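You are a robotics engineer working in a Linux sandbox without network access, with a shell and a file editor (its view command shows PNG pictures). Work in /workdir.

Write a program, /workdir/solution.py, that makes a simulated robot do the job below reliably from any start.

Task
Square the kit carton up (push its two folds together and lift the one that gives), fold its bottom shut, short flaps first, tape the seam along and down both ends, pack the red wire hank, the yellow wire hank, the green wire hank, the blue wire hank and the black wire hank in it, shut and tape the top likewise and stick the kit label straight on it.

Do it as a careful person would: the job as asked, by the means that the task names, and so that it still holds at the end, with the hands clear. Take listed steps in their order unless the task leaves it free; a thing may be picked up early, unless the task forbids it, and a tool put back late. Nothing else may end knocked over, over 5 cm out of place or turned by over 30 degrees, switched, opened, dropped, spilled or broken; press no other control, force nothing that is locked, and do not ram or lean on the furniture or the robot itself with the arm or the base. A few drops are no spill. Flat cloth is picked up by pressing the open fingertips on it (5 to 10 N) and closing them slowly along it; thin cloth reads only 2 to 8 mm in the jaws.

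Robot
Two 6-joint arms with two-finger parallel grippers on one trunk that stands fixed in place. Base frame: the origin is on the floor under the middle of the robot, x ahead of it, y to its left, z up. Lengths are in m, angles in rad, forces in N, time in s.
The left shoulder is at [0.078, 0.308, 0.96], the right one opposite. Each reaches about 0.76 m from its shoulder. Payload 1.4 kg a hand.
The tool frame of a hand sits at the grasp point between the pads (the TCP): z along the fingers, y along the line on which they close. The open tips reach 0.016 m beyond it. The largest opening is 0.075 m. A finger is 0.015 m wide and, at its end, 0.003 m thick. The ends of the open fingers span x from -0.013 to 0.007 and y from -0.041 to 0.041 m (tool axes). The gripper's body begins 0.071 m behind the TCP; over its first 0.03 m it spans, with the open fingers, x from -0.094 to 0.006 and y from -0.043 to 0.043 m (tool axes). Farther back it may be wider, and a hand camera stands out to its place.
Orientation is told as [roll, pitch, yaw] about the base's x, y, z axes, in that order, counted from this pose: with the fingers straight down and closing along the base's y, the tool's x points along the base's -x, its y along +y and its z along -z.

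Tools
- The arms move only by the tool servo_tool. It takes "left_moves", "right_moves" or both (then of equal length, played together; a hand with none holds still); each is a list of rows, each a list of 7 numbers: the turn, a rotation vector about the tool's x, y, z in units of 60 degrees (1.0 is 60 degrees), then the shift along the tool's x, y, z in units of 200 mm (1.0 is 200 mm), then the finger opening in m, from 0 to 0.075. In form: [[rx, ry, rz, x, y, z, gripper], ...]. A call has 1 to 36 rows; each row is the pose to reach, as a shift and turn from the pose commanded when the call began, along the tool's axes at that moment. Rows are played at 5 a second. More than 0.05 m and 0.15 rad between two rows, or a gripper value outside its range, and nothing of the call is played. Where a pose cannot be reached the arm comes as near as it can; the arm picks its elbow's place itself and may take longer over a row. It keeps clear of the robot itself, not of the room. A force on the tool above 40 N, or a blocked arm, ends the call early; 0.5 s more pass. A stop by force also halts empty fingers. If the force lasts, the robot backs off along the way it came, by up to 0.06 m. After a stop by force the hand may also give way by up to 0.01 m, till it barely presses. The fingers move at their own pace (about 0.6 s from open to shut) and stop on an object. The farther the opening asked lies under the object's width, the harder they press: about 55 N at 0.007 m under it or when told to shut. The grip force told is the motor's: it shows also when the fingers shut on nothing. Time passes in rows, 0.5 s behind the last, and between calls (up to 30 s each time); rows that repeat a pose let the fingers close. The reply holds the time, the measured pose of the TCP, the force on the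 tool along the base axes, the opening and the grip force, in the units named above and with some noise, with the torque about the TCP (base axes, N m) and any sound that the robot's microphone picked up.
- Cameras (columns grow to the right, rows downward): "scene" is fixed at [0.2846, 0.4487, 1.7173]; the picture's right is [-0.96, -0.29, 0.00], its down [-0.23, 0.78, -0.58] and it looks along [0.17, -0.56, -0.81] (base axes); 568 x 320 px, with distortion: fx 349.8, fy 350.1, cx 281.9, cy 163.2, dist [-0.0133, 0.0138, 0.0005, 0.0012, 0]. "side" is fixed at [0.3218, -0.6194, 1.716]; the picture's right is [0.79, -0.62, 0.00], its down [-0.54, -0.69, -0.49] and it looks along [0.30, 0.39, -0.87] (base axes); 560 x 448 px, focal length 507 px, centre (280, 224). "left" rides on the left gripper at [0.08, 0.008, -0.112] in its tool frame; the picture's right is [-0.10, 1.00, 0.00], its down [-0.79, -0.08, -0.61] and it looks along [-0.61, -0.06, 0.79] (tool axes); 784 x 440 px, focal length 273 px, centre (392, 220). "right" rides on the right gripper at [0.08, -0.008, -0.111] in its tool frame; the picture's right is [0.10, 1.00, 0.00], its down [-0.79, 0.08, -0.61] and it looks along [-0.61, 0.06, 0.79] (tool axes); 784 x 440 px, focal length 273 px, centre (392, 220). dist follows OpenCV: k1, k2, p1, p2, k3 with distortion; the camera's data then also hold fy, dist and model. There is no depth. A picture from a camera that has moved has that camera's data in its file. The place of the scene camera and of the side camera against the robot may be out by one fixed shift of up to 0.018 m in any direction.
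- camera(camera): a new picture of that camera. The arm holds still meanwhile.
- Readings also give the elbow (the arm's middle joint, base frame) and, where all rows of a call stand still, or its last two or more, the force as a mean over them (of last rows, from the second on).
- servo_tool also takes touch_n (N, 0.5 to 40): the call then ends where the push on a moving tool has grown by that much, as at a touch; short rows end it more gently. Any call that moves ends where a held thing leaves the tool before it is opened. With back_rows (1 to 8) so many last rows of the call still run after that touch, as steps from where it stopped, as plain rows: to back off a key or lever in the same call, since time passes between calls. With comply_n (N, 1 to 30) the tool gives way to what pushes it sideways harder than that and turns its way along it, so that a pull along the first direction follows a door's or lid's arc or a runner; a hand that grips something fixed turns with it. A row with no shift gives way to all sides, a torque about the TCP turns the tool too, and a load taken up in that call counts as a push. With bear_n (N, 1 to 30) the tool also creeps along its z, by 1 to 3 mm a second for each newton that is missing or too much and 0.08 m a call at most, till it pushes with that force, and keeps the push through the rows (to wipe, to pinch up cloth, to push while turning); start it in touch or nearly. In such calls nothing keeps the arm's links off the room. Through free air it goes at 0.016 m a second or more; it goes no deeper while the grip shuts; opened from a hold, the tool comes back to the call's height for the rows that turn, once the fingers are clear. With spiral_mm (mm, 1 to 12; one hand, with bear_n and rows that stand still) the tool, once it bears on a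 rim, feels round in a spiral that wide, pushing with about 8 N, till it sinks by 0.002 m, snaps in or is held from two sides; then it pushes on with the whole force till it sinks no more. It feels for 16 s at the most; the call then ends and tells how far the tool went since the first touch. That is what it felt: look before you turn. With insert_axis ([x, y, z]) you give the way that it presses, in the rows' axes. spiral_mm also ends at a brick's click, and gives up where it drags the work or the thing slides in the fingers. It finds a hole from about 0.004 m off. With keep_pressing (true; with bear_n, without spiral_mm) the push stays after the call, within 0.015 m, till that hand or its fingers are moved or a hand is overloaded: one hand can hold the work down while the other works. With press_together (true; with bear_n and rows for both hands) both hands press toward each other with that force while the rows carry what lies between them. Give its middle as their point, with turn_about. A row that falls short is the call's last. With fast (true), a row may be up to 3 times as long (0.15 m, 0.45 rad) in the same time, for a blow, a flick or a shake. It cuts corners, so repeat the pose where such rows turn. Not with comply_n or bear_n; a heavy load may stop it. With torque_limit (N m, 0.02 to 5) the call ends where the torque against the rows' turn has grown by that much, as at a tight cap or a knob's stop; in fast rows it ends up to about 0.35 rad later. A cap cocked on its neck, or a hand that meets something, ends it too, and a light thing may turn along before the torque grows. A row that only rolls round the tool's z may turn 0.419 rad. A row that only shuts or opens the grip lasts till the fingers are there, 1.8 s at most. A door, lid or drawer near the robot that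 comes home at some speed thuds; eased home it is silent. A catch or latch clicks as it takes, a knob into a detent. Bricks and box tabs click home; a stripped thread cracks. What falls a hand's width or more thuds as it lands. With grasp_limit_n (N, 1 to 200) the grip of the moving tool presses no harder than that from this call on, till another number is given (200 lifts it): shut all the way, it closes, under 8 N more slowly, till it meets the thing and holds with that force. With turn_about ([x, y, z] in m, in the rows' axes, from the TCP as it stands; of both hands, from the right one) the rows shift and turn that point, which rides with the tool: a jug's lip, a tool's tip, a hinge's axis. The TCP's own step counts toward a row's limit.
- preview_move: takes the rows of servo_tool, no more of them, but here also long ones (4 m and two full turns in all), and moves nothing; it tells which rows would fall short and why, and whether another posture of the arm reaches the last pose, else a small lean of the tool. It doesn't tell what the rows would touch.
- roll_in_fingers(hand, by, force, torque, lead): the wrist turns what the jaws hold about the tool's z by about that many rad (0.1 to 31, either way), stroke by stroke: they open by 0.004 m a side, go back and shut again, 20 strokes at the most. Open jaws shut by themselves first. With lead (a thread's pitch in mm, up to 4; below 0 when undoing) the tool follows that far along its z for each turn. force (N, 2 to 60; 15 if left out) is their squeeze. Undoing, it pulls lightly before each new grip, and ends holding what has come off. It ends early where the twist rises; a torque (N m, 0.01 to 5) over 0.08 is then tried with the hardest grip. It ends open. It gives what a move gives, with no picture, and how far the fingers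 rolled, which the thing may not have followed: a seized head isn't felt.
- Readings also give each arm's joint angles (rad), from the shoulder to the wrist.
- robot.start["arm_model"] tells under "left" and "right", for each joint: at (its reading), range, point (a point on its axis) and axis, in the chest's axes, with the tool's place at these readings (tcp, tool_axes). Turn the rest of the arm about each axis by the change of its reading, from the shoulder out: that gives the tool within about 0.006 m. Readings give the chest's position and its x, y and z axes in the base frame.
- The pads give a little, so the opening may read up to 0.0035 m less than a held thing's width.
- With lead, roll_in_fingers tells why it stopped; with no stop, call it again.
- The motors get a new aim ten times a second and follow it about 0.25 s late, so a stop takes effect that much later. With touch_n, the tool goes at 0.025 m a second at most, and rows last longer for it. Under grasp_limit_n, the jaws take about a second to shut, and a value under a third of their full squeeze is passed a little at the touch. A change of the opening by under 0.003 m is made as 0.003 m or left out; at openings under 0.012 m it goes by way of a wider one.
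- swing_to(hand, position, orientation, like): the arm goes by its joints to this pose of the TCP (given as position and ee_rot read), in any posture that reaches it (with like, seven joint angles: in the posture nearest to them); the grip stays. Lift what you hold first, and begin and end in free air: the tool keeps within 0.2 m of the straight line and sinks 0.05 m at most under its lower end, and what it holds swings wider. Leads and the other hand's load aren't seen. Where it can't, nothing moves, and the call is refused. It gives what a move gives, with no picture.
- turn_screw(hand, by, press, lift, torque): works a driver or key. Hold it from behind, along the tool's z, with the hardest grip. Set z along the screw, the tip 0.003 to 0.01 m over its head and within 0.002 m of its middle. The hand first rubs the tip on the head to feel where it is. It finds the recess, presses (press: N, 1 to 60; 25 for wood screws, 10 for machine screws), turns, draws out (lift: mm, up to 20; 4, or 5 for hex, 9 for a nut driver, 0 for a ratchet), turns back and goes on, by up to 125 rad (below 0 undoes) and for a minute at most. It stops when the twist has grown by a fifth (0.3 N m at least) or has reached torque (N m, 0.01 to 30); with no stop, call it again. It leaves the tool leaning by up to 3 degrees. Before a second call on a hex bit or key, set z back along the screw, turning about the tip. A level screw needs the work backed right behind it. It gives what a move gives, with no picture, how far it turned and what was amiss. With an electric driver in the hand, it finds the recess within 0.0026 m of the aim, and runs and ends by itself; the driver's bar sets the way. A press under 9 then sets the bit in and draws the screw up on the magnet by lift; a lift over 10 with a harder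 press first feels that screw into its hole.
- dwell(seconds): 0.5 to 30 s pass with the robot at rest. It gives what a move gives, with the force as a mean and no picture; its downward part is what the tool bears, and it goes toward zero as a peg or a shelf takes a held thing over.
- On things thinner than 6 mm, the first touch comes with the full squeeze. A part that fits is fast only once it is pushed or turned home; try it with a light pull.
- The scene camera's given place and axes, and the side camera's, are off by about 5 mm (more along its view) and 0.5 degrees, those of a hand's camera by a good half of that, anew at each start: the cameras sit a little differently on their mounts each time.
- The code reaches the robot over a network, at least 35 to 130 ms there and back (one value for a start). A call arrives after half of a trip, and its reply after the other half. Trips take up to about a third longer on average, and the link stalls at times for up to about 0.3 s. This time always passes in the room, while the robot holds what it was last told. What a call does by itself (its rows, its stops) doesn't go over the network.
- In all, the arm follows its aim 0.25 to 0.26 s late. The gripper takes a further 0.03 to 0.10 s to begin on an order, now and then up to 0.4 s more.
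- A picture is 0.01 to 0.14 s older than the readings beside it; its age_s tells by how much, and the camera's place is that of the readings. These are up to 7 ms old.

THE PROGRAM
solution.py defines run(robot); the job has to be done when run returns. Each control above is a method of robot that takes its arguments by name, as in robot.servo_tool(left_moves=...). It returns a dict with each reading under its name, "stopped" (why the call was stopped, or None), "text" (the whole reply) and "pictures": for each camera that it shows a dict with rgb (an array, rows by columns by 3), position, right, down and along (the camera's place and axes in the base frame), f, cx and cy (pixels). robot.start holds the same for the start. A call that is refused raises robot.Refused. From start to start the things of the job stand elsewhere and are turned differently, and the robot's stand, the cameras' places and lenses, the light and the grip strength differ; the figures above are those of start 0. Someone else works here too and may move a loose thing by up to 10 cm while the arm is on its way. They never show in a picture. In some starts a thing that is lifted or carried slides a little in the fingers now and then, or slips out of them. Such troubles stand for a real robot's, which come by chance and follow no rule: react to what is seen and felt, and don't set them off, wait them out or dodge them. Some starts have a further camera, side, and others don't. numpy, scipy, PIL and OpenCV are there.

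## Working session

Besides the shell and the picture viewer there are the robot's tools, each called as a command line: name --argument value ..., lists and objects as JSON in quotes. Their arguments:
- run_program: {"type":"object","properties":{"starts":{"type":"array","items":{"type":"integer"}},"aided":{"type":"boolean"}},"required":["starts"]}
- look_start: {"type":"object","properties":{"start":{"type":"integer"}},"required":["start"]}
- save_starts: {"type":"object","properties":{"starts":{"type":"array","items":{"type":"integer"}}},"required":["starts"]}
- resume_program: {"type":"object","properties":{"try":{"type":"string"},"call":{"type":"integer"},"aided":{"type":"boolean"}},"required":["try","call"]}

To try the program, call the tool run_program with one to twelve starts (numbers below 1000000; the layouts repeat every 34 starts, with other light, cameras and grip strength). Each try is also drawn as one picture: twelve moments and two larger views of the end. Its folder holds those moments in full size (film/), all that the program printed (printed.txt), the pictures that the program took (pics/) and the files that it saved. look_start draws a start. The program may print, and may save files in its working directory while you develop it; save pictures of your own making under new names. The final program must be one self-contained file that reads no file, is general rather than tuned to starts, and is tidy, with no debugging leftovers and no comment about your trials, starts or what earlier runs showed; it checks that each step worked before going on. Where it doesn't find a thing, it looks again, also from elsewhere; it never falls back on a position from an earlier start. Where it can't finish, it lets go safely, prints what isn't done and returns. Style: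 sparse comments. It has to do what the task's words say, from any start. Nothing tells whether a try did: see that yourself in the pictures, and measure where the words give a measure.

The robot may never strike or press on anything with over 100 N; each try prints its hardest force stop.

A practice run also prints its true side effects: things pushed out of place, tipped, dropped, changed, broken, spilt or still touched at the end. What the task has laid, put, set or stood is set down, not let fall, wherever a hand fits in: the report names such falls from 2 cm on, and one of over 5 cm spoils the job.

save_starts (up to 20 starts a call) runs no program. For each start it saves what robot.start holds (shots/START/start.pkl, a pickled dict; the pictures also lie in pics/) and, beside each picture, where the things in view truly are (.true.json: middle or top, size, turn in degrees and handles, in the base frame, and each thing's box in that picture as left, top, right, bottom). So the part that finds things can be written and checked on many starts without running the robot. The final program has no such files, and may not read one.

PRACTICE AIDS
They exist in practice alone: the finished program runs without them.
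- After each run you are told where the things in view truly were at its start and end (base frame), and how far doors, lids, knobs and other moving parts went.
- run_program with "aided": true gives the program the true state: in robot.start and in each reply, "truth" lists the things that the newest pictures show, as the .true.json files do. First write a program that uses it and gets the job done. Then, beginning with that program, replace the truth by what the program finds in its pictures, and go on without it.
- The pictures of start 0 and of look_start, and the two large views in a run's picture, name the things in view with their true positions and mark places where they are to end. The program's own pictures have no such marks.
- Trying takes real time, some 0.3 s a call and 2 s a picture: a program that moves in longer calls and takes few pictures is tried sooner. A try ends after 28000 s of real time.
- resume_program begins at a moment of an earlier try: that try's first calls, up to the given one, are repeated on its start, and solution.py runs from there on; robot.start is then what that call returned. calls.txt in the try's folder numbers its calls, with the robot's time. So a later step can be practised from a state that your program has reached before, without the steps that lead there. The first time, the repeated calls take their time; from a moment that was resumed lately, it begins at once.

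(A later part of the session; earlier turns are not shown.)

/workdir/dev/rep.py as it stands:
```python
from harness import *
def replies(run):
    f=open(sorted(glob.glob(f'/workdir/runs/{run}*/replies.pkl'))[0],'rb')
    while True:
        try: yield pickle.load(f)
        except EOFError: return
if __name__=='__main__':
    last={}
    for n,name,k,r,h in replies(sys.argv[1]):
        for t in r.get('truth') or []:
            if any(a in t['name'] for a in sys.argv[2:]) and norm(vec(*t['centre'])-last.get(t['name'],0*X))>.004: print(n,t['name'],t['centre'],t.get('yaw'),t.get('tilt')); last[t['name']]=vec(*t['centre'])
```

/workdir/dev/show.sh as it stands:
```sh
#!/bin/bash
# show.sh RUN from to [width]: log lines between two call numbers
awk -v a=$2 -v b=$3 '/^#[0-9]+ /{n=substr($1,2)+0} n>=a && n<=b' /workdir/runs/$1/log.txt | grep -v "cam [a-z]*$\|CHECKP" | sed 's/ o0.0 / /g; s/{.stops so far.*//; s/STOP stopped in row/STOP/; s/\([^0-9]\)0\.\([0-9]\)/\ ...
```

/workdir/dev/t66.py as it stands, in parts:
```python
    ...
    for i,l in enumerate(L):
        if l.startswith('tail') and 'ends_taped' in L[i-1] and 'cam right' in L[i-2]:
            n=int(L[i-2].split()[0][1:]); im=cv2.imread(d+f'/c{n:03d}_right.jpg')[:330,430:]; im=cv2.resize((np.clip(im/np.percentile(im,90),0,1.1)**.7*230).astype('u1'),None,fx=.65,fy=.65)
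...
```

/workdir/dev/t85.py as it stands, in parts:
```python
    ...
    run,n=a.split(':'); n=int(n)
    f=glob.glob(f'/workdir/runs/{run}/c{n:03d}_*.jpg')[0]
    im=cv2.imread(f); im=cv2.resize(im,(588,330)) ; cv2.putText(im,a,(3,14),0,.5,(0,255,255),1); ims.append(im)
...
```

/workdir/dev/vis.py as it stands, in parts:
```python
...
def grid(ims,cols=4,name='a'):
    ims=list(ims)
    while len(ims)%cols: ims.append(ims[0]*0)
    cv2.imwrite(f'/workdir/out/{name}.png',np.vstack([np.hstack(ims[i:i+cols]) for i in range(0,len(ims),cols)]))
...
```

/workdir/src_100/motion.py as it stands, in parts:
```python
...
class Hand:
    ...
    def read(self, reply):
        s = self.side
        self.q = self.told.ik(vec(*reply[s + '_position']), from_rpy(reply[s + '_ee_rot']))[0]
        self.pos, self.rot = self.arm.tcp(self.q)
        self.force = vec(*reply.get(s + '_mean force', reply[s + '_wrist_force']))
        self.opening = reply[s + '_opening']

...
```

View /workdir/out/a.png

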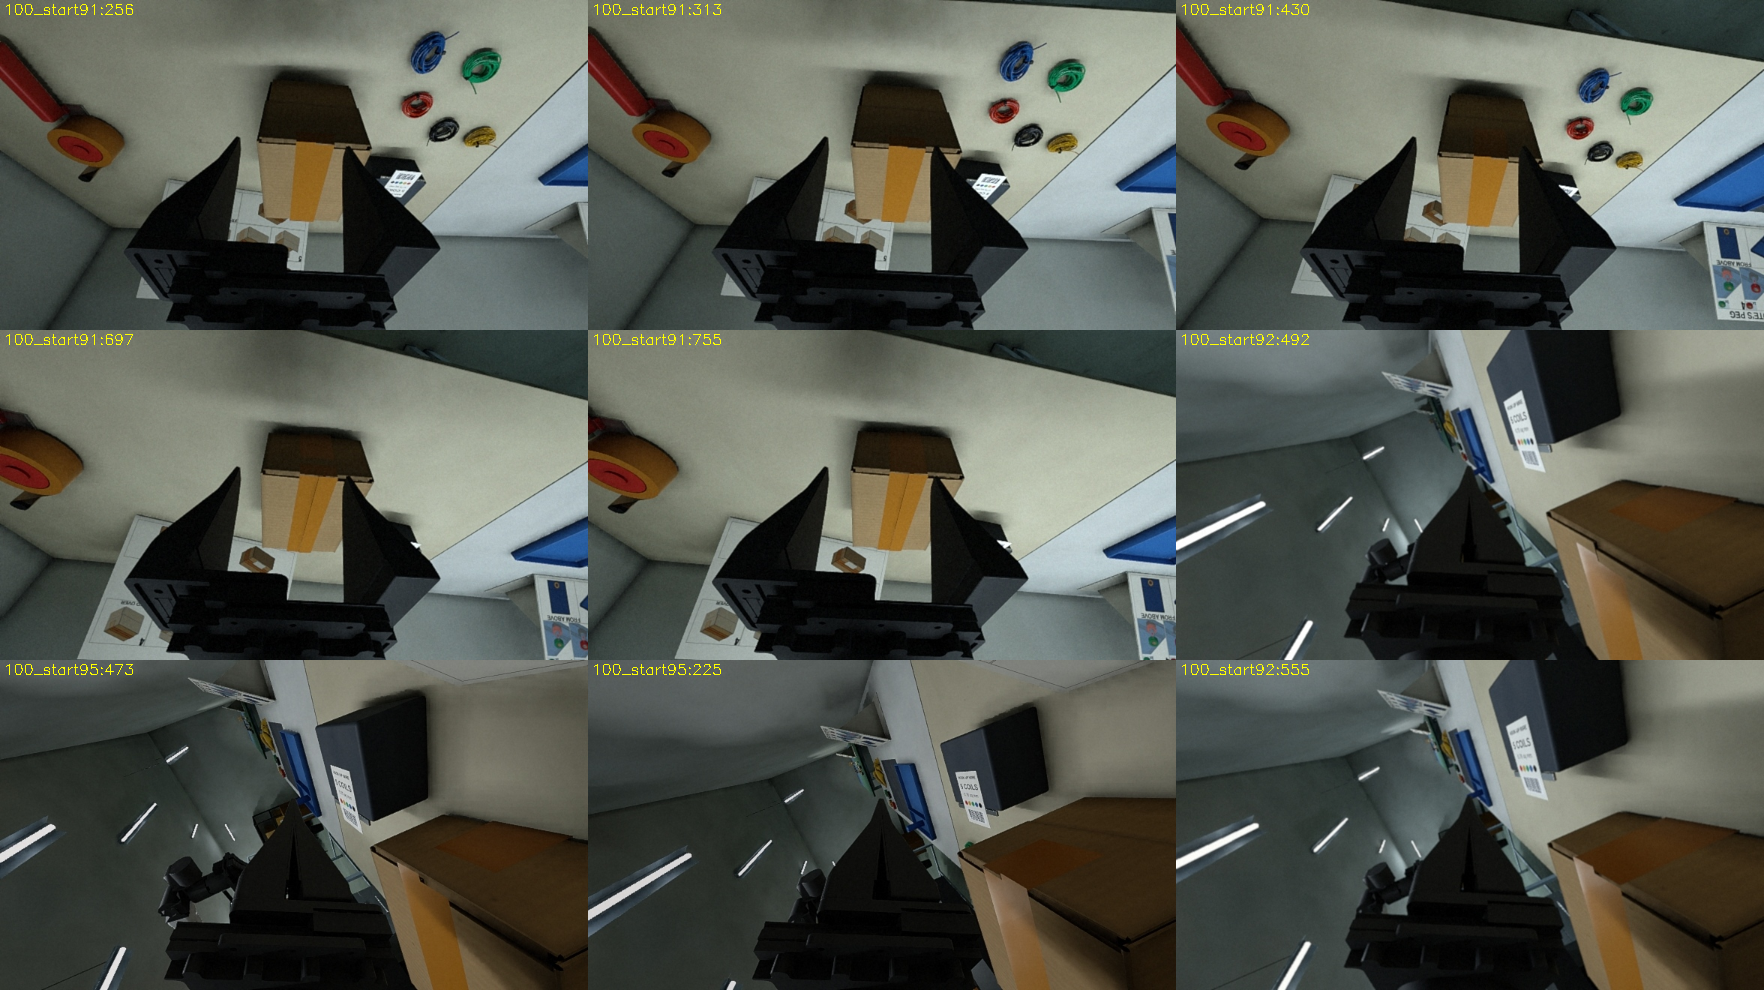

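```bash
cd /workdir/dev; cat > t86.py <<'E'
from vis import *
import sys
ims=[]
for a in sys.argv[1:]:
    run,n=a.split(':'); n=int(n)
    f=glob.glob(f'/workdir/runs/{run}/c{n:03d}_*.jpg')[0]
    im=cv2.imread(f)[80:240,310:530].astype('f4'); im=np.clip(255*(im/255*2.5)**0.8,0,255).astype('u1'); im=cv2.resize(im,None,fx=2.5,fy=2.5) ; cv2.putText(im,a,(3,14),0,.5,(0,255,255),1); ims.append(im)
grid(ims,3)
E
python t86.py 100_start91:256 100_start91:313 100_start91:372 100_start91:430 100_start91:697 100_start91:755; python t61.py 100_start91 | cut -c1-400 | head -30
```

```text
00.91  109,-7,-56/17 109,-2,-21/20r 90,-5,17/25 79,-7,-0/24r 23,-3,-1/27r -9,-1,-0/31r -49,3,-2/37r -95,2,-1/45rr -150,-1,-9/47 -121,-1,-28/50r -123,-0,-50/49 -123,-1,-76/49 -123,-9,-73/37s
00.91  109,-4,-56/16r 109,-3,-9/21r 85,-11,21/25r 76,-21,-0/24 21,-9,-1/27r -13,-10,-1/31r -50,-2,-1/37r -95,-0,-2/44rr -150,2,-4/47 -122,-8,-29/50r -122,-7,-44/50 -122,-5,-68/50 -124,-9,-67/39s
00.91  111,-2,-56/15r 70,12,2/13r 56,-7,25/26r 45,-15,-0/23 -7,-8,-1/26r -39,-9,-0/31r -79,-7,-1/37r -185,-19,-66/29r -188,1,-17/45s -111,-22,16/59 -115,-12,-8/58 -112,4,-8/61r -96,-10,-2/53 -84,-9,-2/49 -80,-6,-2/44r
00.91  110,-3,-53/15r 105,2,-7/18rr 81,-7,27/26 71,-17,-0/23 13,-10,-0/26r -18,-7,-1/30r -56,-0,-1/37rr -104,4,-2/43r -152,4,3/48 -123,-8,-22/50r -122,-11,-40/50r -122,-10,-63/50 -122,-17,-40/45sr
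00.91  110,-2,-49/17rsr 105,14,-8/20r 82,9,26/25 68,-0,1/23r 16,-1,1/26r -16,0,1/31r -53,0,1/37rr -100,-0,-1/43r -150,-4,0/48 -120,-7,-23/51r -122,-9,-40/50 -121,-10,-63/50 -122,-11,-59/39srs
00.91  110,-2,-58/16r 110,8,-18/19r 87,7,23/25 74,-0,2/23r 18,-0,1/26r -12,-0,0/31r -51,0,-0/37r -97,0,-1/44rr -147,1,-0/47 -123,-6,-29/49r -120,-4,-45/50r -121,-6,-68/49sr -122,-9,-61/39s
```

View /workdir/out/a.png

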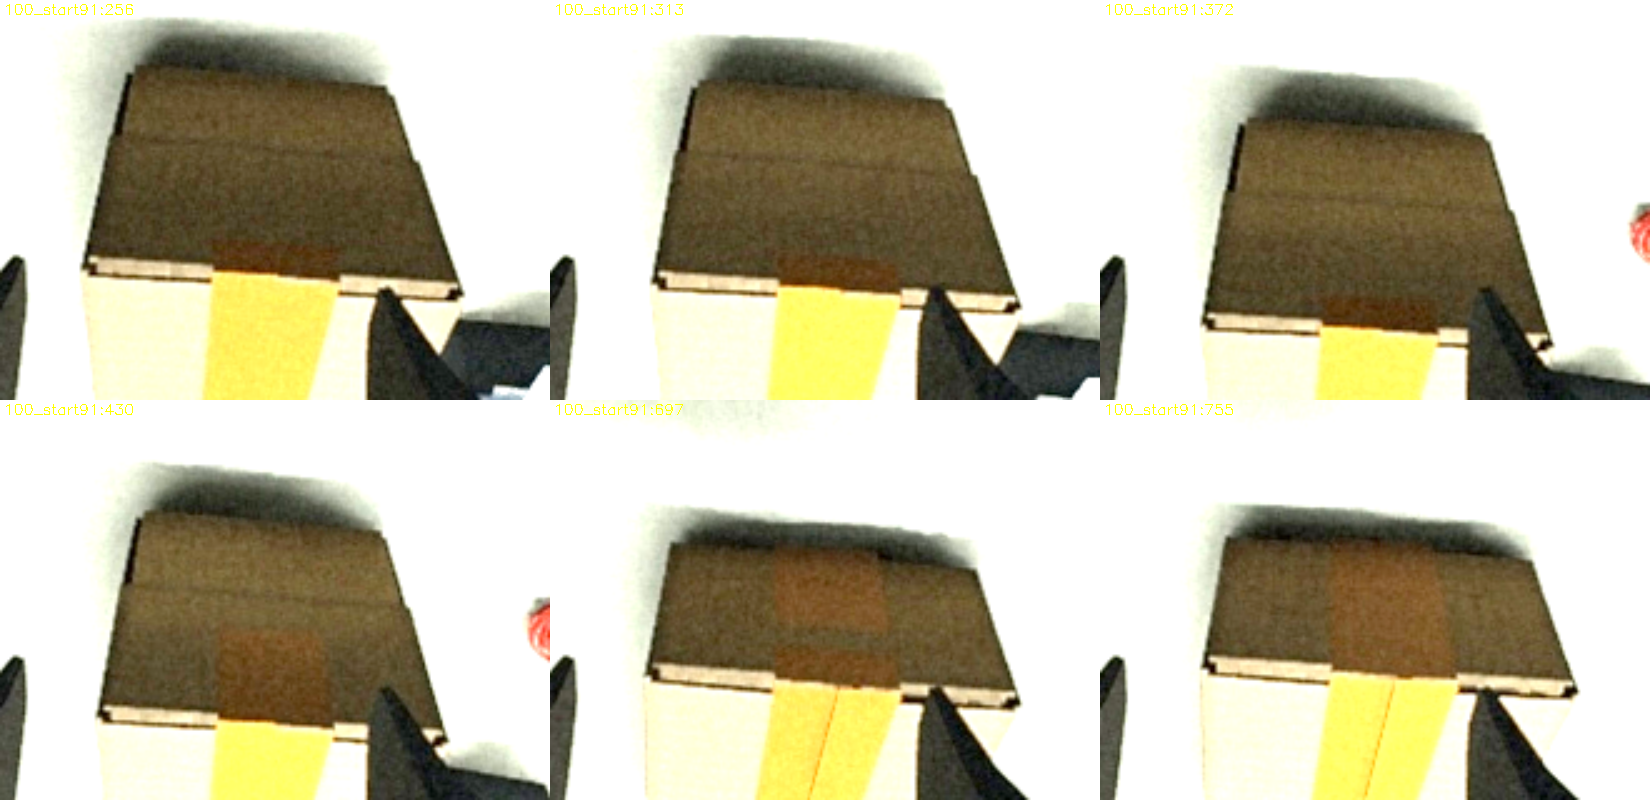

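```bash
cd /workdir; sed -n 280,312p runs/100_start91/log.txt | cut -c1-200; echo; sed -n 526,550p runs/100_start91/log.txt | cut -c1-200
```

```text
#225 t309.7 tape_far_half:707  R[0.569 -0.148 1.056] F[6. -0. -5.] o0.0218 e[-7 1 0][0 1 0]
#226 t310.7 tape_far_half:707  R[0.574 -0.148 1.058] F[-16. 2. -8.] o0.0218 e[-2 1 3][0 0 0]
#227 t311.6 hold_down:586  L[0.41 -0.141 0.908] F[-5. 4. 10.] o0.0 e[3 3 -6][0 0 1]
#228 t314.2 roll:697  R[0.555 -0.15 1.062] F[3. 3. -8.] o0.0218 e[-2 1 6][0 1 0]  | C[0.479, -0.071, 0.858] yaw177.0 tilt90
roller [ 0.107 -0.002 -0.06 ]
#229 t315.9 roll:697  R[0.544 -0.144 1.097] F[6. -1. -9.] o0.0218 e[-3 2 7][1 1 0] {'heard': 'rip'}
roller [ 0.106  0.005 -0.024]
#230 t318.7 roll:697  R[0.51 -0.146 1.13 ] F[14. -4. 2.] o0.0218 e[2 -1 2][0 -1 0]  | C[0.48, -0.071, 0.856] yaw177.0 tilt90
roller [ 0.1   -0.001  0.015]
#231 t320.1 roll:697  R[0.504 -0.144 1.111] F[12. -3. 6.] o0.0218 e[1 -3 -5][-1 1 -1] {'heard': 'rip'}  | FBF=90
roller [ 0.088 -0.004 -0.006]
#232 t322.7 roll:697  R[0.437 -0.139 1.109] F[6. -3. 6.] o0.0218 e[-3 -1 -3][0 2 -1] {'heard': 'rip'}
roller [ 0.032 -0.001 -0.005]
#233 t325.6 tape_near_half:725  L[0.404 -0.072 0.911] F[-2. 2. 7.] o0.0 e[-2 1 -3][0 1 0]
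#234 t326.6 hold_down:586  L[0.404 -0.072 0.908] F[-4. 3. 12.] o0.0 e[-3 1 -6][0 1 -1]
#235 t328.6 roll:697  R[0.391 -0.134 1.104] F[7. -3. 6.] o0.0218 e[-6 0 -2][0 3 0] {'heard': 'rip'}
roller [-0.005  0.003 -0.006]
#236 t330.9 roll:697  R[0.331 -0.131 1.095] F[6. -4. 6.] o0.0218 e[-7 1 -2][1 2 1] {'heard': 'rip'}
roller [-0.045  0.005 -0.006]
#237 t333.5 roll:697  R[0.264 -0.128 1.082] F[2. -3. 5.] o0.0218 e[-8 2 -2][1 2 1] {'heard': 'rip, rip'}
roller [-0.09   0.005 -0.007]
#238 t336.1 roll:697  R[0.203 -0.128 1.072] F[4. -0. -1.] o0.0218 e[-7 1 -4][0 3 1]  | FTF=-1
roller [-0.141  0.    -0.009]
#239 t339.1 tape_near_half:735  L[0.442 -0.128 0.909] F[-0. 0. 9.] o0.0 e[0 -1 -5][0 0 1]
#240 t340.0 hold_down:586  L[0.44 -0.128 0.908] F[0. 2. 11.] o0.0 e[-2 -2 -6][0 1 0]
#241 t342.4 roll:697  R[0.228 -0.121 1.047] F[-5. -6. -0.] o0.0218 e[4 -3 0][-1 0 -1] {'heard': 'rip'}
roller [-0.107 -0.001 -0.028]
#242 t343.8 roll:697  R[0.229 -0.121 1.026] F[0. 0. 2.] o0.0218 e[5 -4 -3][-1 0 -2]
roller [-0.107 -0.001 -0.049]
#243 t345.1 roll:697  R[0.229 -0.121 1.001] F[2. -4. 2.] o0.0218 e[5 -4 -5][-1 0 -2]
roller [-0.108 -0.003 -0.074]
#244 t347.3 roll:697  R[0.26 -0.134 1.027] F[-10. 6. -12.] o0.0218 e[1 -2 -4][-1 -1 0] {'heard': 'snap'}
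roller [-0.109 -0.007 -0.071]

#405 t601.0 roll:697  R[0.408 -0.137 1.104] F[6. -1. 4.] o0.0218 e[-4 -4 -6][-1 3 -1] {'heard': 'rip'}
roller [ 0.027 -0.003 -0.009]
#406 t604.2 tape_near_half:725  L[0.365 -0.073 0.911] F[-2. 1. 8.] o0.0 e[-1 3 -2][0 0 0]
#407 t605.1 hold_down:586  L[0.364 -0.074 0.909] F[-1. 2. 12.] o0.0 e[-2 2 -4][0 1 -1]
#408 t607.1 roll:697  R[0.362 -0.136 1.1 ] F[8. -3. 6.] o0.0218 e[-5 -2 -5][-1 3 -1] {'heard': 'rip'}
roller [-0.006  0.001 -0.009]
#409 t609.5 roll:697  R[0.303 -0.139 1.091] F[4. 0. 6.] o0.0218 e[-5 0 -5][0 3 0] {'heard': 'rip, rip'}
roller [-0.043  0.004 -0.009]
#410 t612.1 roll:697  R[0.234 -0.143 1.078] F[4. 3. 6.] o0.0218 e[-8 1 -4][1 3 1] {'heard': 'rip'}
roller [-0.091  0.008 -0.01 ]
#411 t614.6 roll:697  R[0.175 -0.149 1.075] F[2. 1. -0.] o0.0218 e[-5 3 0][1 2 1]
roller [-0.136  0.007 -0.003]
#412 t617.6 tape_near_half:735  L[0.407 -0.124 0.91 ] F[1. 1. 7.] o0.0 e[-1 0 -4][0 1 1]
#413 t618.5 hold_down:586  L[0.405 -0.125 0.909] F[2. 1. 10.] o0.0 e[-3 0 -5][0 0 0]
#414 t620.9 roll:697  R[0.199 -0.144 1.046] F[-2. -8. 1.] o0.0218 e[6 -3 1][-1 -1 -1] {'heard': 'rip'}
roller [-0.102 -0.003 -0.024]
#415 t622.3 roll:697  R[0.2 -0.143 1.027] F[-3. -7. 2.] o0.0218 e[7 -3 0][-2 -1 -2] {'heard': 'rip'}  | C[0.443, -0.06, 0.856] yaw-176.0 tilt90
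roller [-0.102 -0.002 -0.043]
#416 t623.7 roll:697  R[0.2 -0.142 1.004] F[-1. -6. 2.] o0.0218 e[7 -3 -1][-2 -1 -2]
roller [-0.102 -0.003 -0.066]
#417 t625.8 roll:697  R[0.24 -0.153 1.04 ] F[-6. 6. -8.] o0.0218 e[11 -3 11][-2 -8 0] {'heard': 'snap, rip'}  | C[0.468, -0.06, 0.856] yaw-176.0 tilt90
roller [-0.077 -0.011 -0.043]
#418 t628.4 tape_near_half:744  R[0.233 -0.141 1.141] F[-2. 4. -9.] o0.0218 e[2 -2 3][0 0 0] {'heard': 'snap'}
#419 t631.2 let_go_of_lid:608  L[0.363 0.048 1.045] F[-0. -1. -5.] o0.0 e[1 -2 6][0 0 0]
#420 t636.4 put_gun_back:669  R[0.397 -0.633 0.883] F[1. -2. -1.] o0.0218 e[-2 -5 -3][0 0 0]
```

```bash
cd /workdir/dev; python t61.py 100_start88 100_start89 100_start90 100_start92 100_start93 100_start95 100_start96 100_start97 100_start98 100_start99 | cut -c1-300; cat t61.py
```

```text
00.88  113,-1,-60/17 111,-2,-24/20r 89,-5,16/25 82,-7,-0/25r 24,-3,-1/27rr -9,-6,-1/31r -48,1,-2/37r -92,-1,-2/45rr -146,-2,-7/47 -122,-0,-32/49r -123,-1,-54/48r -121,-2,-75/49 -123,-8,-74/37s
00.88  113,-3,-54/18r 112,3,-22/20r 91,3,18/25 81,-0,-1/24r 24,6,-2/27r -6,2,-2/31r -45,-2,-2/37r -89,-2,-4/44rr -140,-4,-5/47 -119,-4,-35/48r -118,-4,-50/49 -118,-5,-73/49sr -120,-13,-58/41rs
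00.89  114,7,-65/18 112,1,-31/20r 92,-3,12/26 88,-7,-1/26r 35,2,-1/29r 1,-1,-1/33r -39,4,-1/39rr -83,3,-3/46r -141,2,-9/48r -120,3,-41/49r -120,4,-60/49r -120,4,-84/48 -122,5,-75/38s
00.89  113,10,-64/17 113,11,-27/20r 92,9,15/26 82,5,-1/25r 30,10,-2/28r -4,12,-2/32r -43,12,-3/38r -86,7,-3/45r -141,7,-8/48r -119,4,-40/48r -120,4,-57/48r -120,4,-80/48sr -120,1,-75/38s
00.90  115,-1,-65/17 114,2,-26/20r 95,-5,15/26 88,-5,-0/25r 36,-3,-0/29r -0,-3,-1/33r -40,-1,-1/39rr -85,-3,-2/46r -144,-6,-12/47r -118,-5,-35/49r -118,-5,-57/49 -118,-8,-80/48r -119,-13,-74/38s
00.90  109,3,-66/15 108,5,-27/17rsr 88,-4,16/25 78,-6,-1/24r 25,4,-2/28r -8,1,-2/32r -45,2,-2/38r -86,-2,-2/46r -141,-3,-7/48r -124,-3,-34/49r -122,-1,-54/49 -123,-1,-75/49 -123,-9,-59/42srsrs
00.92  115,3,-58/17 114,2,-21/20r 92,1,18/25 84,-4,-0/24r 26,-3,-1/26rr -6,-4,-1/31r -43,-0,-1/37r -86,-2,-2/45r -139,-7,-3/48r -116,-9,-32/49r -115,-8,-50/49r -116,-8,-74/49 -118,-12,-65/39s
00.92  107,-5,-64/14r 108,-4,-27/16 91,-1,20/26 72,-5,-2/23sr 19,3,-2/26r -11,-2,-1/31r -49,-0,-3/37r -92,-3,-3/44rr -144,-4,-5/48 -124,-6,-34/48r -123,-5,-49/49 -123,-3,-73/49sr -126,-6,-67/38s
00.92  107,2,-63/13r 107,6,-23/17sr 91,-1,20/26 75,-6,-1/23r 20,9,-1/27r -15,5,-2/30r -50,6,-2/37r -92,5,-2/45rr -150,10,-9/46 -123,-3,-29/50r -124,-0,-46/50r -122,0,-68/50sr -123,-6,-56/41srs
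00.93  116,-0,-65/18 113,4,-23/21r 95,-2,13/26 89,-1,0/26r 35,2,-0/29r 1,2,-1/33r -42,6,-2/38rr -84,6,-2/46r -145,1,-14/47r -119,6,-34/49r -119,4,-57/48 -118,1,-81/48 -120,-2,-75/38s
00.93  108,5,-60/15rsr 110,8,-24/18srsr 89,4,18/26 79,-1,-1/24r 25,9,-2/28r -7,3,-2/31r -48,6,-3/37r -89,3,-3/45rr -143,1,-6/48 -122,-0,-38/48r -120,-1,-55/48r -122,-1,-76/48sr -123,-5,-64/40s
00.95  114,-1,-64/16 116,1,-28/20r 95,-4,14/26 87,-5,-0/25r 35,-6,-0/29r -0,-4,-1/32r -41,-3,-1/38rr -85,-4,-2/45r -135,-11,-8/48r -117,-3,-33/49r -116,-3,-54/49r -118,-5,-78/48 -118,-9,-74/38s
00.95  108,-3,-65/15 109,3,-29/16rsr 91,-4,18/26 79,-9,-1/24sr 23,3,-2/27r -9,-1,-2/31r -47,1,-3/37r -87,-6,-2/46rr -145,-3,-9/47 -123,-6,-36/49r -124,-6,-54/49 -123,-5,-76/49rsr -125,-9,-62/41s
00.95  108,-6,-59/15rsr 109,1,-29/18srsr 88,-7,14/25 78,-9,-1/24r 24,2,-2/27r -9,-4,-2/31r -48,-2,-3/37r -87,-5,-2/45rr -145,-0,-9/47 -125,-1,-35/48r -123,-1,-49/50r -122,1,-51/50 -130,-9,-64/48 -125,-9,-62/40srs
00.96  115,-3,-65/17 117,-1,-17/21r 98,-4,17/26 89,-9,-0/25r 36,-2,-1/28r 2,-2,-1/32r -41,1,-1/38rr -83,-0,-2/45r -141,-2,-9/47r -118,-5,-39/47r -117,-3,-57/48r -117,-1,-81/48 -120,-3,-74/37s
00.96  109,2,-62/15r 109,7,-28/18sr 90,5,20/25r 76,-2,-1/23r 21,10,-2/26r -12,7,-1/31r -50,6,-2/37r -94,5,-3/44rr -145,7,-5/47 -124,1,-34/48r -124,2,-52/48 -124,5,-74/48rsr -124,-4,-59/40s
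00.97  114,2,-61/16 115,3,-20/20r 96,-0,17/26 88,-4,-0/25r 35,-6,-1/28r 2,-8,-1/32r -39,-2,-1/38rr -86,-4,-2/45r -138,-9,-9/47r -117,-9,-35/49r -118,-10,-55/48 -116,-10,-76/49r -117,-15,-65/40s
00.97  107,-6,-58/15r 108,-2,-26/17r 87,-8,21/25r 75,-12,-1/24r 19,-2,-2/27r -13,-2,-2/30r -50,-3,-2/37r -92,-8,-2/45rr -145,-5,-4/48 -123,-6,-32/49r -124,-9,-49/49 -122,-9,-72/49sr -126,-14,-58/40rs
00.98  113,0,-59/18 114,1,-18/21r 92,-4,20/26 86,-5,3/25r 27,1,-1/28rr -5,-0,0/32r -48,3,-2/37r -92,6,-2/45rr -149,-1,-14/47 -118,0,-31/50r -120,0,-53/49 -118,0,-72/50 -118,-7,-74/39s
00.98  110,-4,-61/16rsr 112,-0,-25/18sr 90,1,19/26 77,0,-1/24r 23,1,-2/27r -12,-0,-1/31r -50,1,-3/37r -92,-2,-3/45rr -144,-3,-5/48 -122,-3,-32/49r -121,-3,-50/50r -122,-3,-71/49sr -123,-9,-69/38s
00.99  114,-1,-59/17 113,1,-21/20r 94,-0,19/26 85,-5,-0/25r 27,-2,-1/27rr -8,-5,-2/31r -49,-2,-2/37r -90,-4,-2/44rr -144,-7,-2/47 -118,-4,-27/50r -118,-3,-48/49r -120,-3,-70/49 -121,-12,-71/37s
from rep import *
# true roller place against the true box in each roll call: along,aside,up/tilt/yaw + sounds
for run in sorted(sum((glob.glob(f'/workdir/runs/{r}*') for r in sys.argv[1:]),[])):
    run=run.split('/')[-1]
    log={int(l.split()[0][1:]):l.split()[2] for l in open(f'/workdir/runs/{run}/log.txt') if l.startswith('#') and len(l.split())>2}
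    o=''; hg=None; box=None
    for n,name,k,r,H in replies(run):
        tr=r.get('truth') or []; g=[t for t in tr if 'gun' in t['name']]; box=([t for t in tr if t['name']=='kit carton'] or [box])[0]
        if log.get(n,'').startswith('let_go_of') and o: print(run[1:].replace('_start','.'),o); o=''
        if not log.get(n,'').startswith('roll:'): continue
        snd=''.join(w[0] for w in re.findall('rip|snap|thud',str(r.get('heard',''))))
        if not g: o+=' ?'+snd; continue
        t=g[0]; h=H['right']; G=h['rot']@on_handle().T; c=vec(*t['centre']); d=unit(c-vec(*t['handles'][0])); m=G@unit(vec(.0345+.0565,.017,0))
        G=exp_rot(cross(m,d))@G; ro=c+G@(ROLLER-vec(-.0345,-.008,.029)); a=rad(box['yaw']); s=az(a)*np.sign(np.cos(a)); w=cross(Z,s)
        up=box['centre'][2]<.82; b=min((vec(*box['centre'])+k_*.0715*w for k_ in (1,-1)),key=lambda p:abs((p-ro)@w)); b[2]=TABLE+HIGH+.005+(0 if up else FLAP-.003)+.012
        x=(ro-b)*1000; o+=f' {x@s:.0f},{x@w:.0f},{x[2]:.0f}/{np.degrees(np.arctan2(G[:,0]@s,-G[2,0])):.0f}{snd}'
```

```bash
cd /workdir/dev; cat > t87.py <<'E'
from vis import *
import sys,re
ims=[]
for run in sorted(sum((glob.glob(f'/workdir/runs/{r}*') for r in sys.argv[1:]),[])):
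    L=open(run+'/log.txt').read().split('\n')
    for i,l in enumerate(L):
        if l.startswith('cover'):
            n=[int(x.split()[0][1:]) for x in L[max(0,i-8):i] if 'cam right' in x][-1]
            im=cv2.imread(f'{run}/c{n:03d}_right.jpg')[70:230,320:520].astype('f4')
            ref=np.median(im[70:110,30:170]); im=np.clip(255*(im/ref*0.38)**0.9,0,255).astype('u1'); im=cv2.resize(im,None,fx=1.4,fy=1.4)
            cv2.putText(im,run[-2:]+f':{n} '+L[i+1][5:9],(3,14),0,.5,(255,0,0),2); ims.append(im)
grid(ims,7)
E
python t87.py 100_
```

```text
(no output)
```

View /workdir/out/a.png

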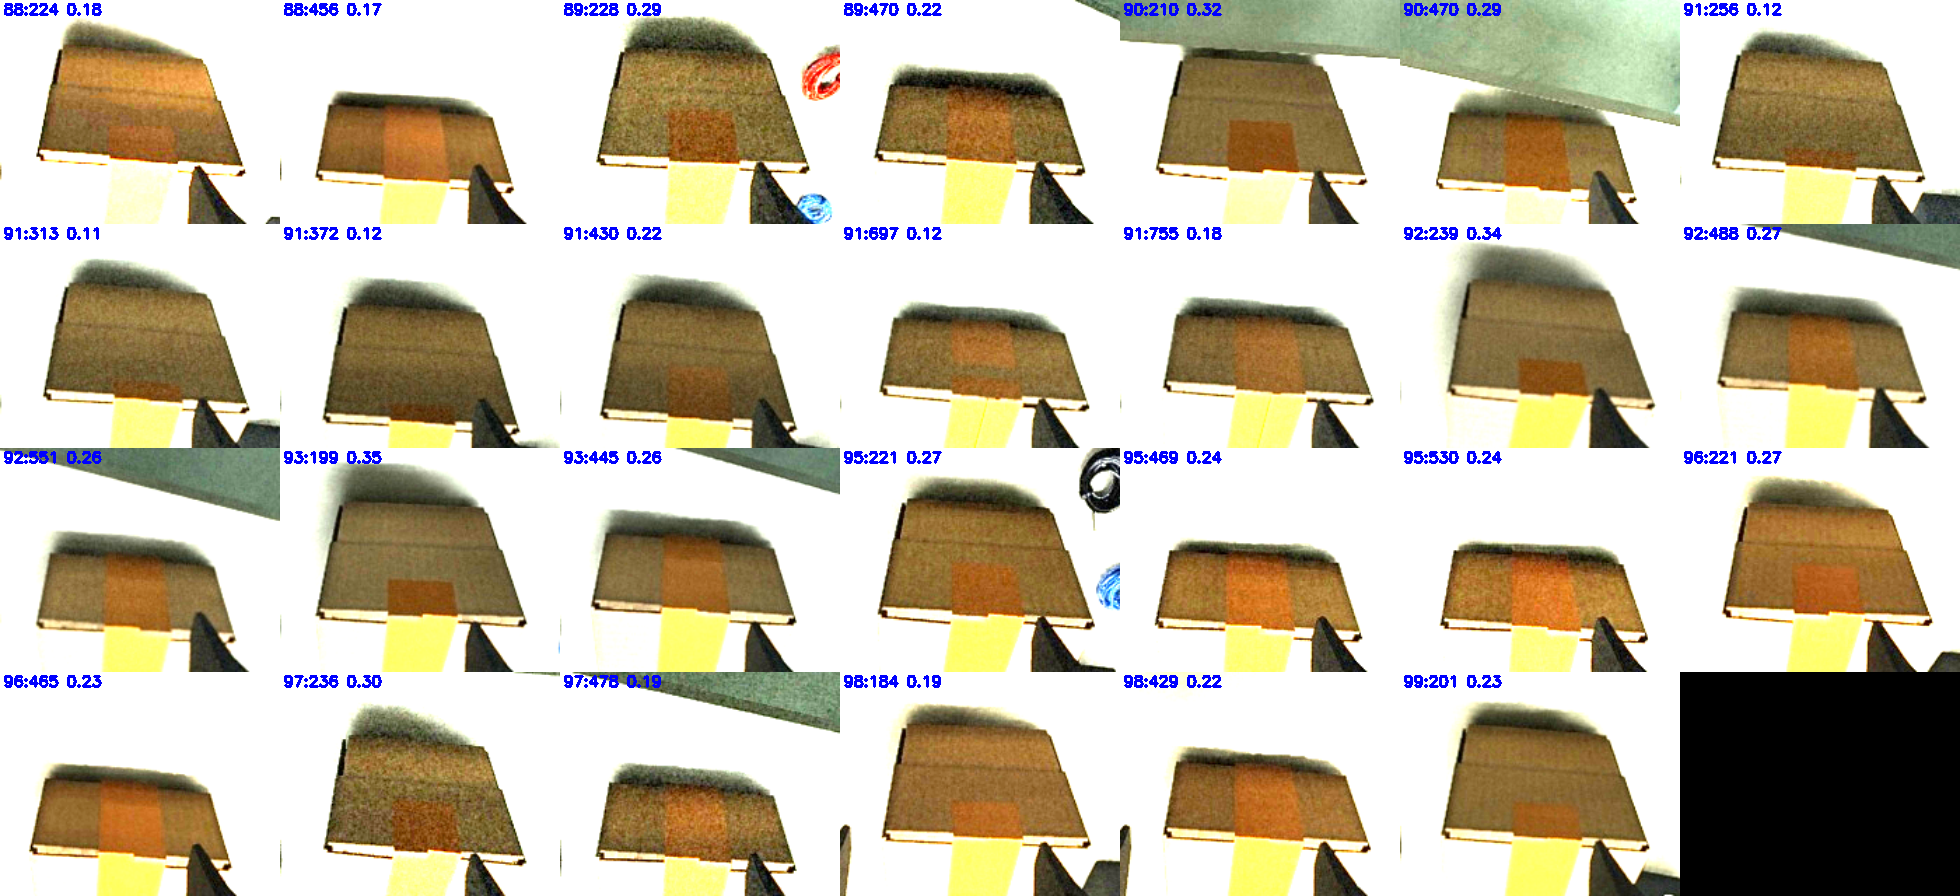

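```bash
cd /workdir/dev; ./show.sh 100_start91 761 860 210 | grep -v " cam " | head -70
```

```text
#761 fly:111  L[.416 .176 1.038] F[1 2 -4] e[-2 0 2][1 0 -1] R[.314 -.242 1.058] F[5 -0 6] e[1 -2 0][0 0 0]
Label  [.563 .073] [-4] 38 [.06 .01]
Carton upright [ .463 -.154] [ 4 89 90 84 90 86] 165 [.01 .03]
grip [-6, 15, 15, 35]
right (-1, 0) 15.0
#770 fly:111  L[.322 .191 1.059] F[4 1 3] e[0 1 2][0 -1 0]
#771 fly:111  R[.486 .069 .944] F[-7 -10 1] o.0258 e[2 -7 -3][0 2 0] REACH(row 15: the arm would meet the other arm; short by .011 m and .035 rad)'}
#772 fly:111 swing_to R[.488 .07 .949] F[1 1 0] o.0258 e[1 1 5][0 -1 0]
#773 take_label:966  R[.488 .07 .949] F[0 1 1] o.0258 e[4 -6 72][1 1 0] REACH(row 1: the arm would meet the other arm; short by .032 m and .035 rad)'}
#774 take_label:966 swing_to R[.488 .069 .949] F[1 -1 -0] o.0258 e[0 0 0][0 0 0]
Label  [.565 .068] [-5] 41 [.08 .02]
label moved [ .002 -.005 -.016]
#779 take_label:976  R[.488 .07 .948] F[0 1 2] o.0258 e[1 -2 122][1 1 1] REACH(row 1: the arm would meet the other arm; short by .027 m and .035 rad)'}
#780 take_label:976 swing_to R[.488 .069 .949] F[0 1 -0] o.0258 e[0 0 0][0 0 0]
#781 take_label:978  R[.515 .075 .832] F[-8 -9 8] o.0258 e[0 5 13][1 -1 0]
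#782 take_label:979  R[.516 .072 .819] F[-8 -9 6] e[1 3 0][0 -1 0]
#783 take_label:980  R[.514 .067 .928] F[7 6 -4] e[-1 -2 -1][-1 0 0]
#784 lay_label:987  R[.439 -.192 .956] F[5 5 0] e[-1 -2 -1][0 0 0]
Carton upright [ .463 -.154] [ 4 88 90 81 90 85] 170 [.07 .03]
#789 lay_label:989  R[.438 -.191 .914] F[-1 -1 5] e[-1 0 -2][0 0 0]
#790 lay_label:991  R[.42 -.193 .861] F[-2 -1 3] e[-2 -1 -2][0 0 0]
#791 lay_label:992  R[.44 -.19 .863] F[-8 -3 -0] o.016 e[3 1 1][0 -1 0]
#792 lay_label:994  R[.418 -.193 .942] F[1 -2 -6] o.016 e[2 0 -1][0 0 0]
#793 fly:111  L[.364 .021 1.021] F[-6 7 -5] e[2 3 -4][0 0 1] R[.322 -.251 1.026] F[4 2 5] e[0 0 1][0 0 0]
Carton upright [ .464 -.154] [ 4 90 90 84 90 86] 150 [.02 .06]
Label  [ .566 -.177] [6] 2 [.85 .15]
#802 fly:111  L[.418 .174 1.036] F[7 -2 5] e[-1 2 0][1 0 0] R[.313 -.24 1.056] F[-3 -3 -8] e[0 1 -1][0 0 0]
Label  [.565 .071] [-4] 42 [.05 .01]
Carton upright [ .464 -.154] [ 5 89 90 83 90 86] 178 [.01 .01]
grip [-6, 15, 15, 34]
right (-1, 0) 15.0
#811 fly:111  L[.32 .188 1.058] F[5 0 5] e[-3 -2 1][1 -1 -1]
#812 fly:111  R[.487 .071 .938] F[-7 -10 2] o.0258 e[1 -3 -9][0 2 1] REACH(row 16: the arm would meet the other arm; short by .007 m and .017 rad)'}
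#813 fly:111 swing_to R[.489 .071 .943] F[0 2 -1] o.0258 e[1 0 5][0 -1 0]
#814 take_label:966  R[.486 .071 .869] F[-3 -4 4] o.0258 e[-1 -3 -7][-1 1 0]
#815 take_label:967  R[.488 .074 .876] F[6 9 -5] o.0258 e[1 0 -1][1 -1 0]
Label  [.567 .069] [-6] 41 [.15 .04]
label moved [ .002 -.002 -.031]
#820 take_label:976  R[.489 .073 .823] F[-6 -10 6] o.0258 e[1 -1 -4][0 0 0]
#821 take_label:977  R[.491 .072 .826] F[6 9 -6] o.0258 e[2 -1 -1][0 0 0]
#822 take_label:978  R[.518 .071 .818] F[-8 -10 6] o.0258 e[1 1 -2][1 0 0]
#823 take_label:979  R[.519 .072 .822] F[-7 -7 6] o.0003 e[2 1 2][0 -1 0]
#824 take_label:980  R[.518 .07 .933] F[8 10 -4] o.0003 e[1 0 4][0 0 0]
#825 lay_label:987  R[.439 -.192 .955] F[5 4 -1] o.0003 e[-1 -1 -2][0 0 0]
Carton upright [ .462 -.154] [ 4 89 90 85 90 87] 176 [.07 .02]
#830 lay_label:989  R[.438 -.19 .915] F[1 -2 4] o.0003 e[0 1 -1][0 1 0]
#831 lay_label:991  R[.419 -.193 .864] F[0 -0 3] o.0003 e[-1 0 1][0 0 0]  | C[.474, -.224, .787] yaw-176.0 tilt90
#832 lay_label:992  R[.439 -.191 .863] F[-9 -4 -1] o.0163 e[3 0 1][0 -1 0]  | C[.468, -.223, .787] yaw-177.0 tilt90
#833 lay_label:994  R[.416 -.193 .943] F[1 -2 -6] o.0163 e[1 0 1][0 0 0]  | C[.417, -.226, .787] yaw170.0 tilt90
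#834 fly:111  L[.365 .02 1.025] F[-4 6 -4] e[4 2 0][0 0 1] R[.32 -.251 1.026] F[4 2 5] o.0003 e[-1 0 1][0 0 0]
Carton upright [ .424 -.157] [-10  89  90  86  90  86] 155 [.02 .02]
Label  [ .508 -.189] [-10] 0 [1 0]
#843 fly:111  L[.423 .178 1.035] F[8 -3 4] e[1 5 -1][1 0 0] R[.274 -.245 1.058] F[1 -2 -5] o.0003 e[0 1 1][0 0 0]
Label  [.537 .077] [-2] 0 [.96 .01]
Label  [ .583 -.051] [21] 2 [.85 .12]
#848 lay_label:987  R[.39 -.189 .956] F[1 0 4] o.0003 e[-2 -2 -1][0 0 0]
Carton upright [ .422 -.157] [-10  89  90  84  90  85] 159 [.04 .01]
#853 lay_label:989  R[.391 -.186 .916] F[-0 0 5] o.0003 e[0 1 0][0 0 0]
#854 lay_label:991  R[.371 -.188 .86 ] F[-1 -3 3] o.0003 e[-2 -4 -3][0 0 -1]
#855 lay_label:992  R[.39 -.184 .863] F[-9 -1 -0] o.0163 e[3 2 1][0 -1 0]  | C[.425, -.216, .787] yaw170.0 tilt90
#856 lay_label:994  R[.369 -.183 .941] F[1 -2 -5] o.0163 e[1 1 -1][0 0 0]
#857 fly:111  L[.327 .02 1.024] F[0 1 4] e[0 0 -1][1 0 1] R[.282 -.255 1.026] F[2 3 5] e[0 1 1][0 0 0]
```

```bash
cd /workdir/dev; ./show.sh 100_start91 72 85 230 | grep -v " cam "; ./show.sh 100_start95 544 556 230 | grep -v " cam "; cat ../src/kin.py | sed -n 1,163p
```

```text
#72 take_hank:248  R[.581 -.14 .757] F[0 0 4] o.0748 e[-2 -2 -5][0 1 0]
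#73 take_hank:249  R[.581 -.14 .757] F[-1 -0 4] o.0537 e[-2 -2 -5][-1 0 0]
#74 take_hank:251  R[.589 -.138 .807] F[0 1 -3] o.0537 e[5 -1 6][0 -1 0]
#75 fly:111  L[.298 .301 1 ] F[6 -1 2] o.0751 e[-2 1 0][0 0 0]
#76 fly:111  R[.385 .189 .864] F[9 13 -1] o.0537 e[3 -7 -6][-1 1 0] {'the right forearm leant on something, up to 5 N': ''}
#77 park:278  R[.386 .189 .864] F[8 14 -2] o.0537 e[4 -7 74][-1 1 0] REACH(row 1: the arm would meet the other arm; short by .036 m and .035 rad)'}
#78 swing_to REFUSED it found no way there; nothing moved
#79 swing_to REFUSED it found no way there; nothing moved
#80 park:280  R[.386 .189 .864] F[8 13 -1] o.0537 e[4 -7 102][0 0 0] REACH(row 1: the arm would meet the other arm; short by .034 m and .017 rad)'}
#81 swing_to REFUSED it found no way there; nothing moved
#82 park:281  R[.386 .189 .864] F[8 13 -1] o.0748 e[0 0 0][0 0 0] <thud>
#83 park:282  R[.385 .189 .864] F[8 13 -1] o.0748 e[3 -7 34][0 0 0] REACH(row 1: the arm would meet the other arm; short by .044 m and .035 rad)'}
#84 swing_to REFUSED it found no way there; nothing moved
parked yellow [.39  .2   .751] [.481 .233 .751]
== square_up
Carton upright [ .436 -.091] [22 93 90 84 90 83] 190 [0   .01]
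grip [6, 23, 15]
right (-1, -15) 15.0
#546 fly:111  L[.29 .236 1.06 ] F[2 -4 5] e[2 2 2][1 0 0]
#547 fly:111  R[.461 .092 .939] F[-7 -14 0] o.026 e[-2 -3 -8][0 2 1] REACH(row 15: the arm would meet the other arm; short by .005 m and .017 rad)'}
#548 fly:111 swing_to R[.462 .093 .944] F[1 1 0] o.026 e[1 1 6][0 -1 0]
#549 take_label:966  R[.461 .096 .874] F[-2 0 4] o.026 e[-2 1 -3][-1 0 0]
#550 take_label:967  R[.464 .094 .876] F[5 14 -3] o.026 e[1 -1 -1][0 0 0]
Label  [.543 .091] [4] 41 [.13 .07]
label moved [ .002 -.001 -.012]
#555 take_label:976  R[.463 .093 .822] F[-6 -12 5] o.026 e[-2 -1 -5][0 0 0]
#556 take_label:977  R[.466 .098 .83 ] F[-1 -3 -2] o.026 e[1 4 3][1 -1 0]
import cv2
import numpy as np
from scipy.spatial.transform import Rotation

X, Y, Z = np.eye(3)
LEVEL = X + Y
DOWN = np.diag([-1.0, 1.0, -1.0])
TABLE = 0.74
rad = np.radians


class Failed(Exception):
    pass


def vec(*a):
    return np.array(a, float)


def norm(v):
    return float(np.linalg.norm(v))


def unit(v):
    return np.asarray(v, float) / (norm(v) + 1e-12)


def wrap(a, period=2 * np.pi):
    return (a + period / 2) % period - period / 2


def az(angle):
    return vec(np.cos(angle), np.sin(angle), 0)


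def heading(v):
    return float(np.arctan2(v[1], v[0]))


def at_height(p, z):
    return vec(p[0], p[1], z)


def cross(a, b):
    return vec(a[1] * b[2] - a[2] * b[1], a[2] * b[0] - a[0] * b[2], a[0] * b[1] - a[1] * b[0])


def exp_rot(rv):
    return cv2.Rodrigues(np.asarray(rv, float))[0]


def log_rot(R):
    return Rotation.from_matrix(R).as_rotvec()


def turn(axis, angle):
    return exp_rot(unit(axis) * angle)


def from_rpy(rpy):
    return Rotation.from_euler('xyz', rpy).as_matrix() @ DOWN


def to_rpy(R):
    return Rotation.from_matrix(R @ DOWN).as_euler('xyz')


def tool_axes(z, y=None, x=None):
    z = unit(z)
    if y is None:
        y = cross(z, x)
    y = unit(y - z * np.dot(y, z))
    return np.column_stack([cross(y, z), y, z])


def leaning(toward, degrees):
    """Finger direction: down, tipped toward a level direction."""
    return toward * np.sin(rad(degrees)) - Z * np.cos(rad(degrees))


SIDES = {'left': 1, 'right': -1}
UPPER, FORE, FORE_BEND, WRIST = 0.264, 0.25224, 0.24017, 0.074
WRIST_TO_TCP = vec(0.044, 0.0, 0.1663)
Q_LOW = vec(-2.58, -1.536, 0.035, -1.536, -1.536, -2.06)
Q_HIGH = vec(2.58, 2.059, 3.054, 1.536, 1.536, 2.06)
FLEX = vec(0, 0.027, 0, 0.055, 0.08, 0)


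def levers(q):
    """The lever of the hand's weight about each joint."""
    pitch = q[1] + q[2] + q[3]
    wrist = (WRIST + 0.06 * np.cos(q[4])) * np.sin(pitch) + 0.012 * np.cos(pitch)
    elbow = wrist + FORE * np.sin(q[1] + q[2] - FORE_BEND)
    return vec(0, elbow + UPPER * np.sin(q[1]), elbow, wrist, 0.06 * np.sin(q[4]) * np.cos(pitch), 0)


class Arm:
    """Kinematics in the motors' angles: as read, or with errors (six joint offsets and a shift) as they truly are."""

    def __init__(self, side, errors=None):
        self.base, self.offset, self.flex = vec(0.06, 0.3 * SIDES[side], 0.96), np.zeros(6), 0
        if errors is not None:
            self.offset, self.flex = errors[:6] - 0.25 * FLEX * np.eye(6)[1], FLEX
            self.base = self.base + errors[6:] + errors[3] * vec(0.24, 0, -0.044) + errors[4] * 0.13 * Y

    def true(self, q):
        return q + self.offset + self.flex * levers(q)

    def chain(self, q):
        """Shoulder, elbow, two wrist points, the TCP and the tool's axes."""
        q = self.true(q)
        out = az(q[0])
        pts = [self.base + 0.02 * out]
        pitch = q[1] + q[2] + q[3]
        for length, a in ((UPPER, q[1]), (FORE, q[1] + q[2] - FORE_BEND), (WRIST, pitch)):
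            pts.append(pts[-1] + length * (np.sin(a) * out + np.cos(a) * Z))
        R = exp_rot(Z * q[0]) @ exp_rot(Y * pitch) @ exp_rot(X * q[4]) @ exp_rot(Z * q[5])
        return pts + [pts[-1] + R @ WRIST_TO_TCP], R

    def tcp(self, q):
        pts, R = self.chain(q)
        return pts[4], R

    def ik(self, p, R):
        """Joint angles and their least distance from a limit (below 0: out of reach)."""
        w = p - R @ WRIST_TO_TCP - self.base
        yaw = heading(w)
        M = exp_rot(-Z * yaw) @ R
        pitch = np.arctan2(M[0, 2], M[2, 2]) % (2 * np.pi)
        r = np.hypot(w[0], w[1]) - 0.02 - WRIST * np.sin(pitch)
        h = w[2] - WRIST * np.cos(pitch)
        d = np.hypot(r, h)
        bend = np.arccos(min(max((d * d - UPPER ** 2 - FORE ** 2) / (2 * UPPER * FORE), -1), 1))
        q1 = np.arctan2(r, h) - np.arctan2(FORE * np.sin(bend), UPPER + FORE * np.cos(bend))
        q2 = bend + FORE_BEND
        q = vec(yaw, q1, q2, wrap(pitch - q1 - q2), -np.arcsin(min(max(M[1, 2], -1), 1)),
                np.arctan2(M[1, 0], M[1, 1])) - self.offset
        q -= self.flex * levers(q)
        return q, min((q - Q_LOW).min(), (Q_HIGH - q).min(), 8 * (UPPER + FORE - d))

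    def outward(self, p):
        return unit((p - self.base) * LEVEL)

    def eased(self, p, R, most=0.45, spare=0.03):
        """R, pitched outward just as far as the arm needs to reach p."""
        across = cross(Z, self.outward(p))
        best, best_margin = R, self.ik(p, R)[1]
        for angle in np.arange(0.02, most, 0.02):
            if best_margin >= spare:
                break
            pitched = turn(across, -angle) @ R
            margin = self.ik(p, pitched)[1]
            if margin > best_margin + 0.005:
                best, best_margin = pitched, margin
        return best

    def jacobian(self, q):
        pts, R = self.chain(q)
        q = self.true(q)
        across = cross(Z, az(q[0]))
        axes = [Z, across, across, across, (R @ turn(Z, -q[5]))[:, 0], R[:, 2]]
        pivots = [self.base, *pts[:4], pts[3]]
        return np.array([[*cross(a, pts[4] - c), *a] for a, c in zip(axes, pivots)]).T
```

```bash
cd /workdir/dev; cat rep.py | head -40; python rep.py 100_start91 label | cut -c1-220 | tail -n 32; ls ../runs/100_start91/c8[2-4]*.jpg
```

```text
from harness import *
def replies(run):
    f=open(sorted(glob.glob(f'/workdir/runs/{run}*/replies.pkl'))[0],'rb')
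    while True:
        try: yield pickle.load(f)
        except EOFError: return
if __name__=='__main__':
    last={}
    for n,name,k,r,h in replies(sys.argv[1]):
        for t in r.get('truth') or []:
            if any(a in t['name'] for a in sys.argv[2:]) and norm(vec(*t['centre'])-last.get(t['name'],0*X))>.004: print(n,t['name'],t['centre'],t.get('yaw'),t.get('tilt')); last[t['name']]=vec(*t['centre'])
1 kit label [0.569, 0.071, 0.815] -96.0 0
7 label feeder [0.607, 0.068, 0.777] -96.0 0
823 kit label [0.57, 0.071, 0.819] -96.0 0
824 kit label [0.568, 0.068, 0.916] -96.0 22
825 kit label [0.478, -0.185, 0.923] -85.0 45
830 kit label [0.478, -0.186, 0.883] -86.0 46
831 kit label [0.468, -0.188, 0.849] -86.0 10
832 kit label [0.468, -0.186, 0.856] -87.0 31
833 kit label [0.423, -0.199, 0.9] -101.0 78
834 kit label [0.342, -0.245, 0.987] -169.0 90
843 kit label [0.295, -0.24, 1.018] -166.0 90
848 kit label [0.423, -0.2, 0.927] -111.0 45
853 kit label [0.425, -0.197, 0.887] -110.0 45
854 kit label [0.415, -0.199, 0.85] -110.0 13
855 kit label [0.421, -0.193, 0.854] -116.0 21
856 kit label [0.412, -0.19, 0.835] -116.0 0
867 kit label [0.383, -0.178, 0.835] -122.0 0
868 kit label [0.394, -0.18, 0.835] -123.0 0
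../runs/100_start91/c826_left.jpg
../runs/100_start91/c827_right.jpg
../runs/100_start91/c828_scene.jpg
../runs/100_start91/c829_side.jpg
../runs/100_start91/c835_left.jpg
../runs/100_start91/c836_right.jpg
../runs/100_start91/c837_scene.jpg
../runs/100_start91/c838_side.jpg
../runs/100_start91/c839_left.jpg
../runs/100_start91/c840_right.jpg
../runs/100_start91/c841_scene.jpg
../runs/100_start91/c842_side.jpg
../runs/100_start91/c844_left.jpg
../runs/100_start91/c845_right.jpg
../runs/100_start91/c846_scene.jpg
../runs/100_start91/c847_side.jpg
../runs/100_start91/c849_left.jpg
```

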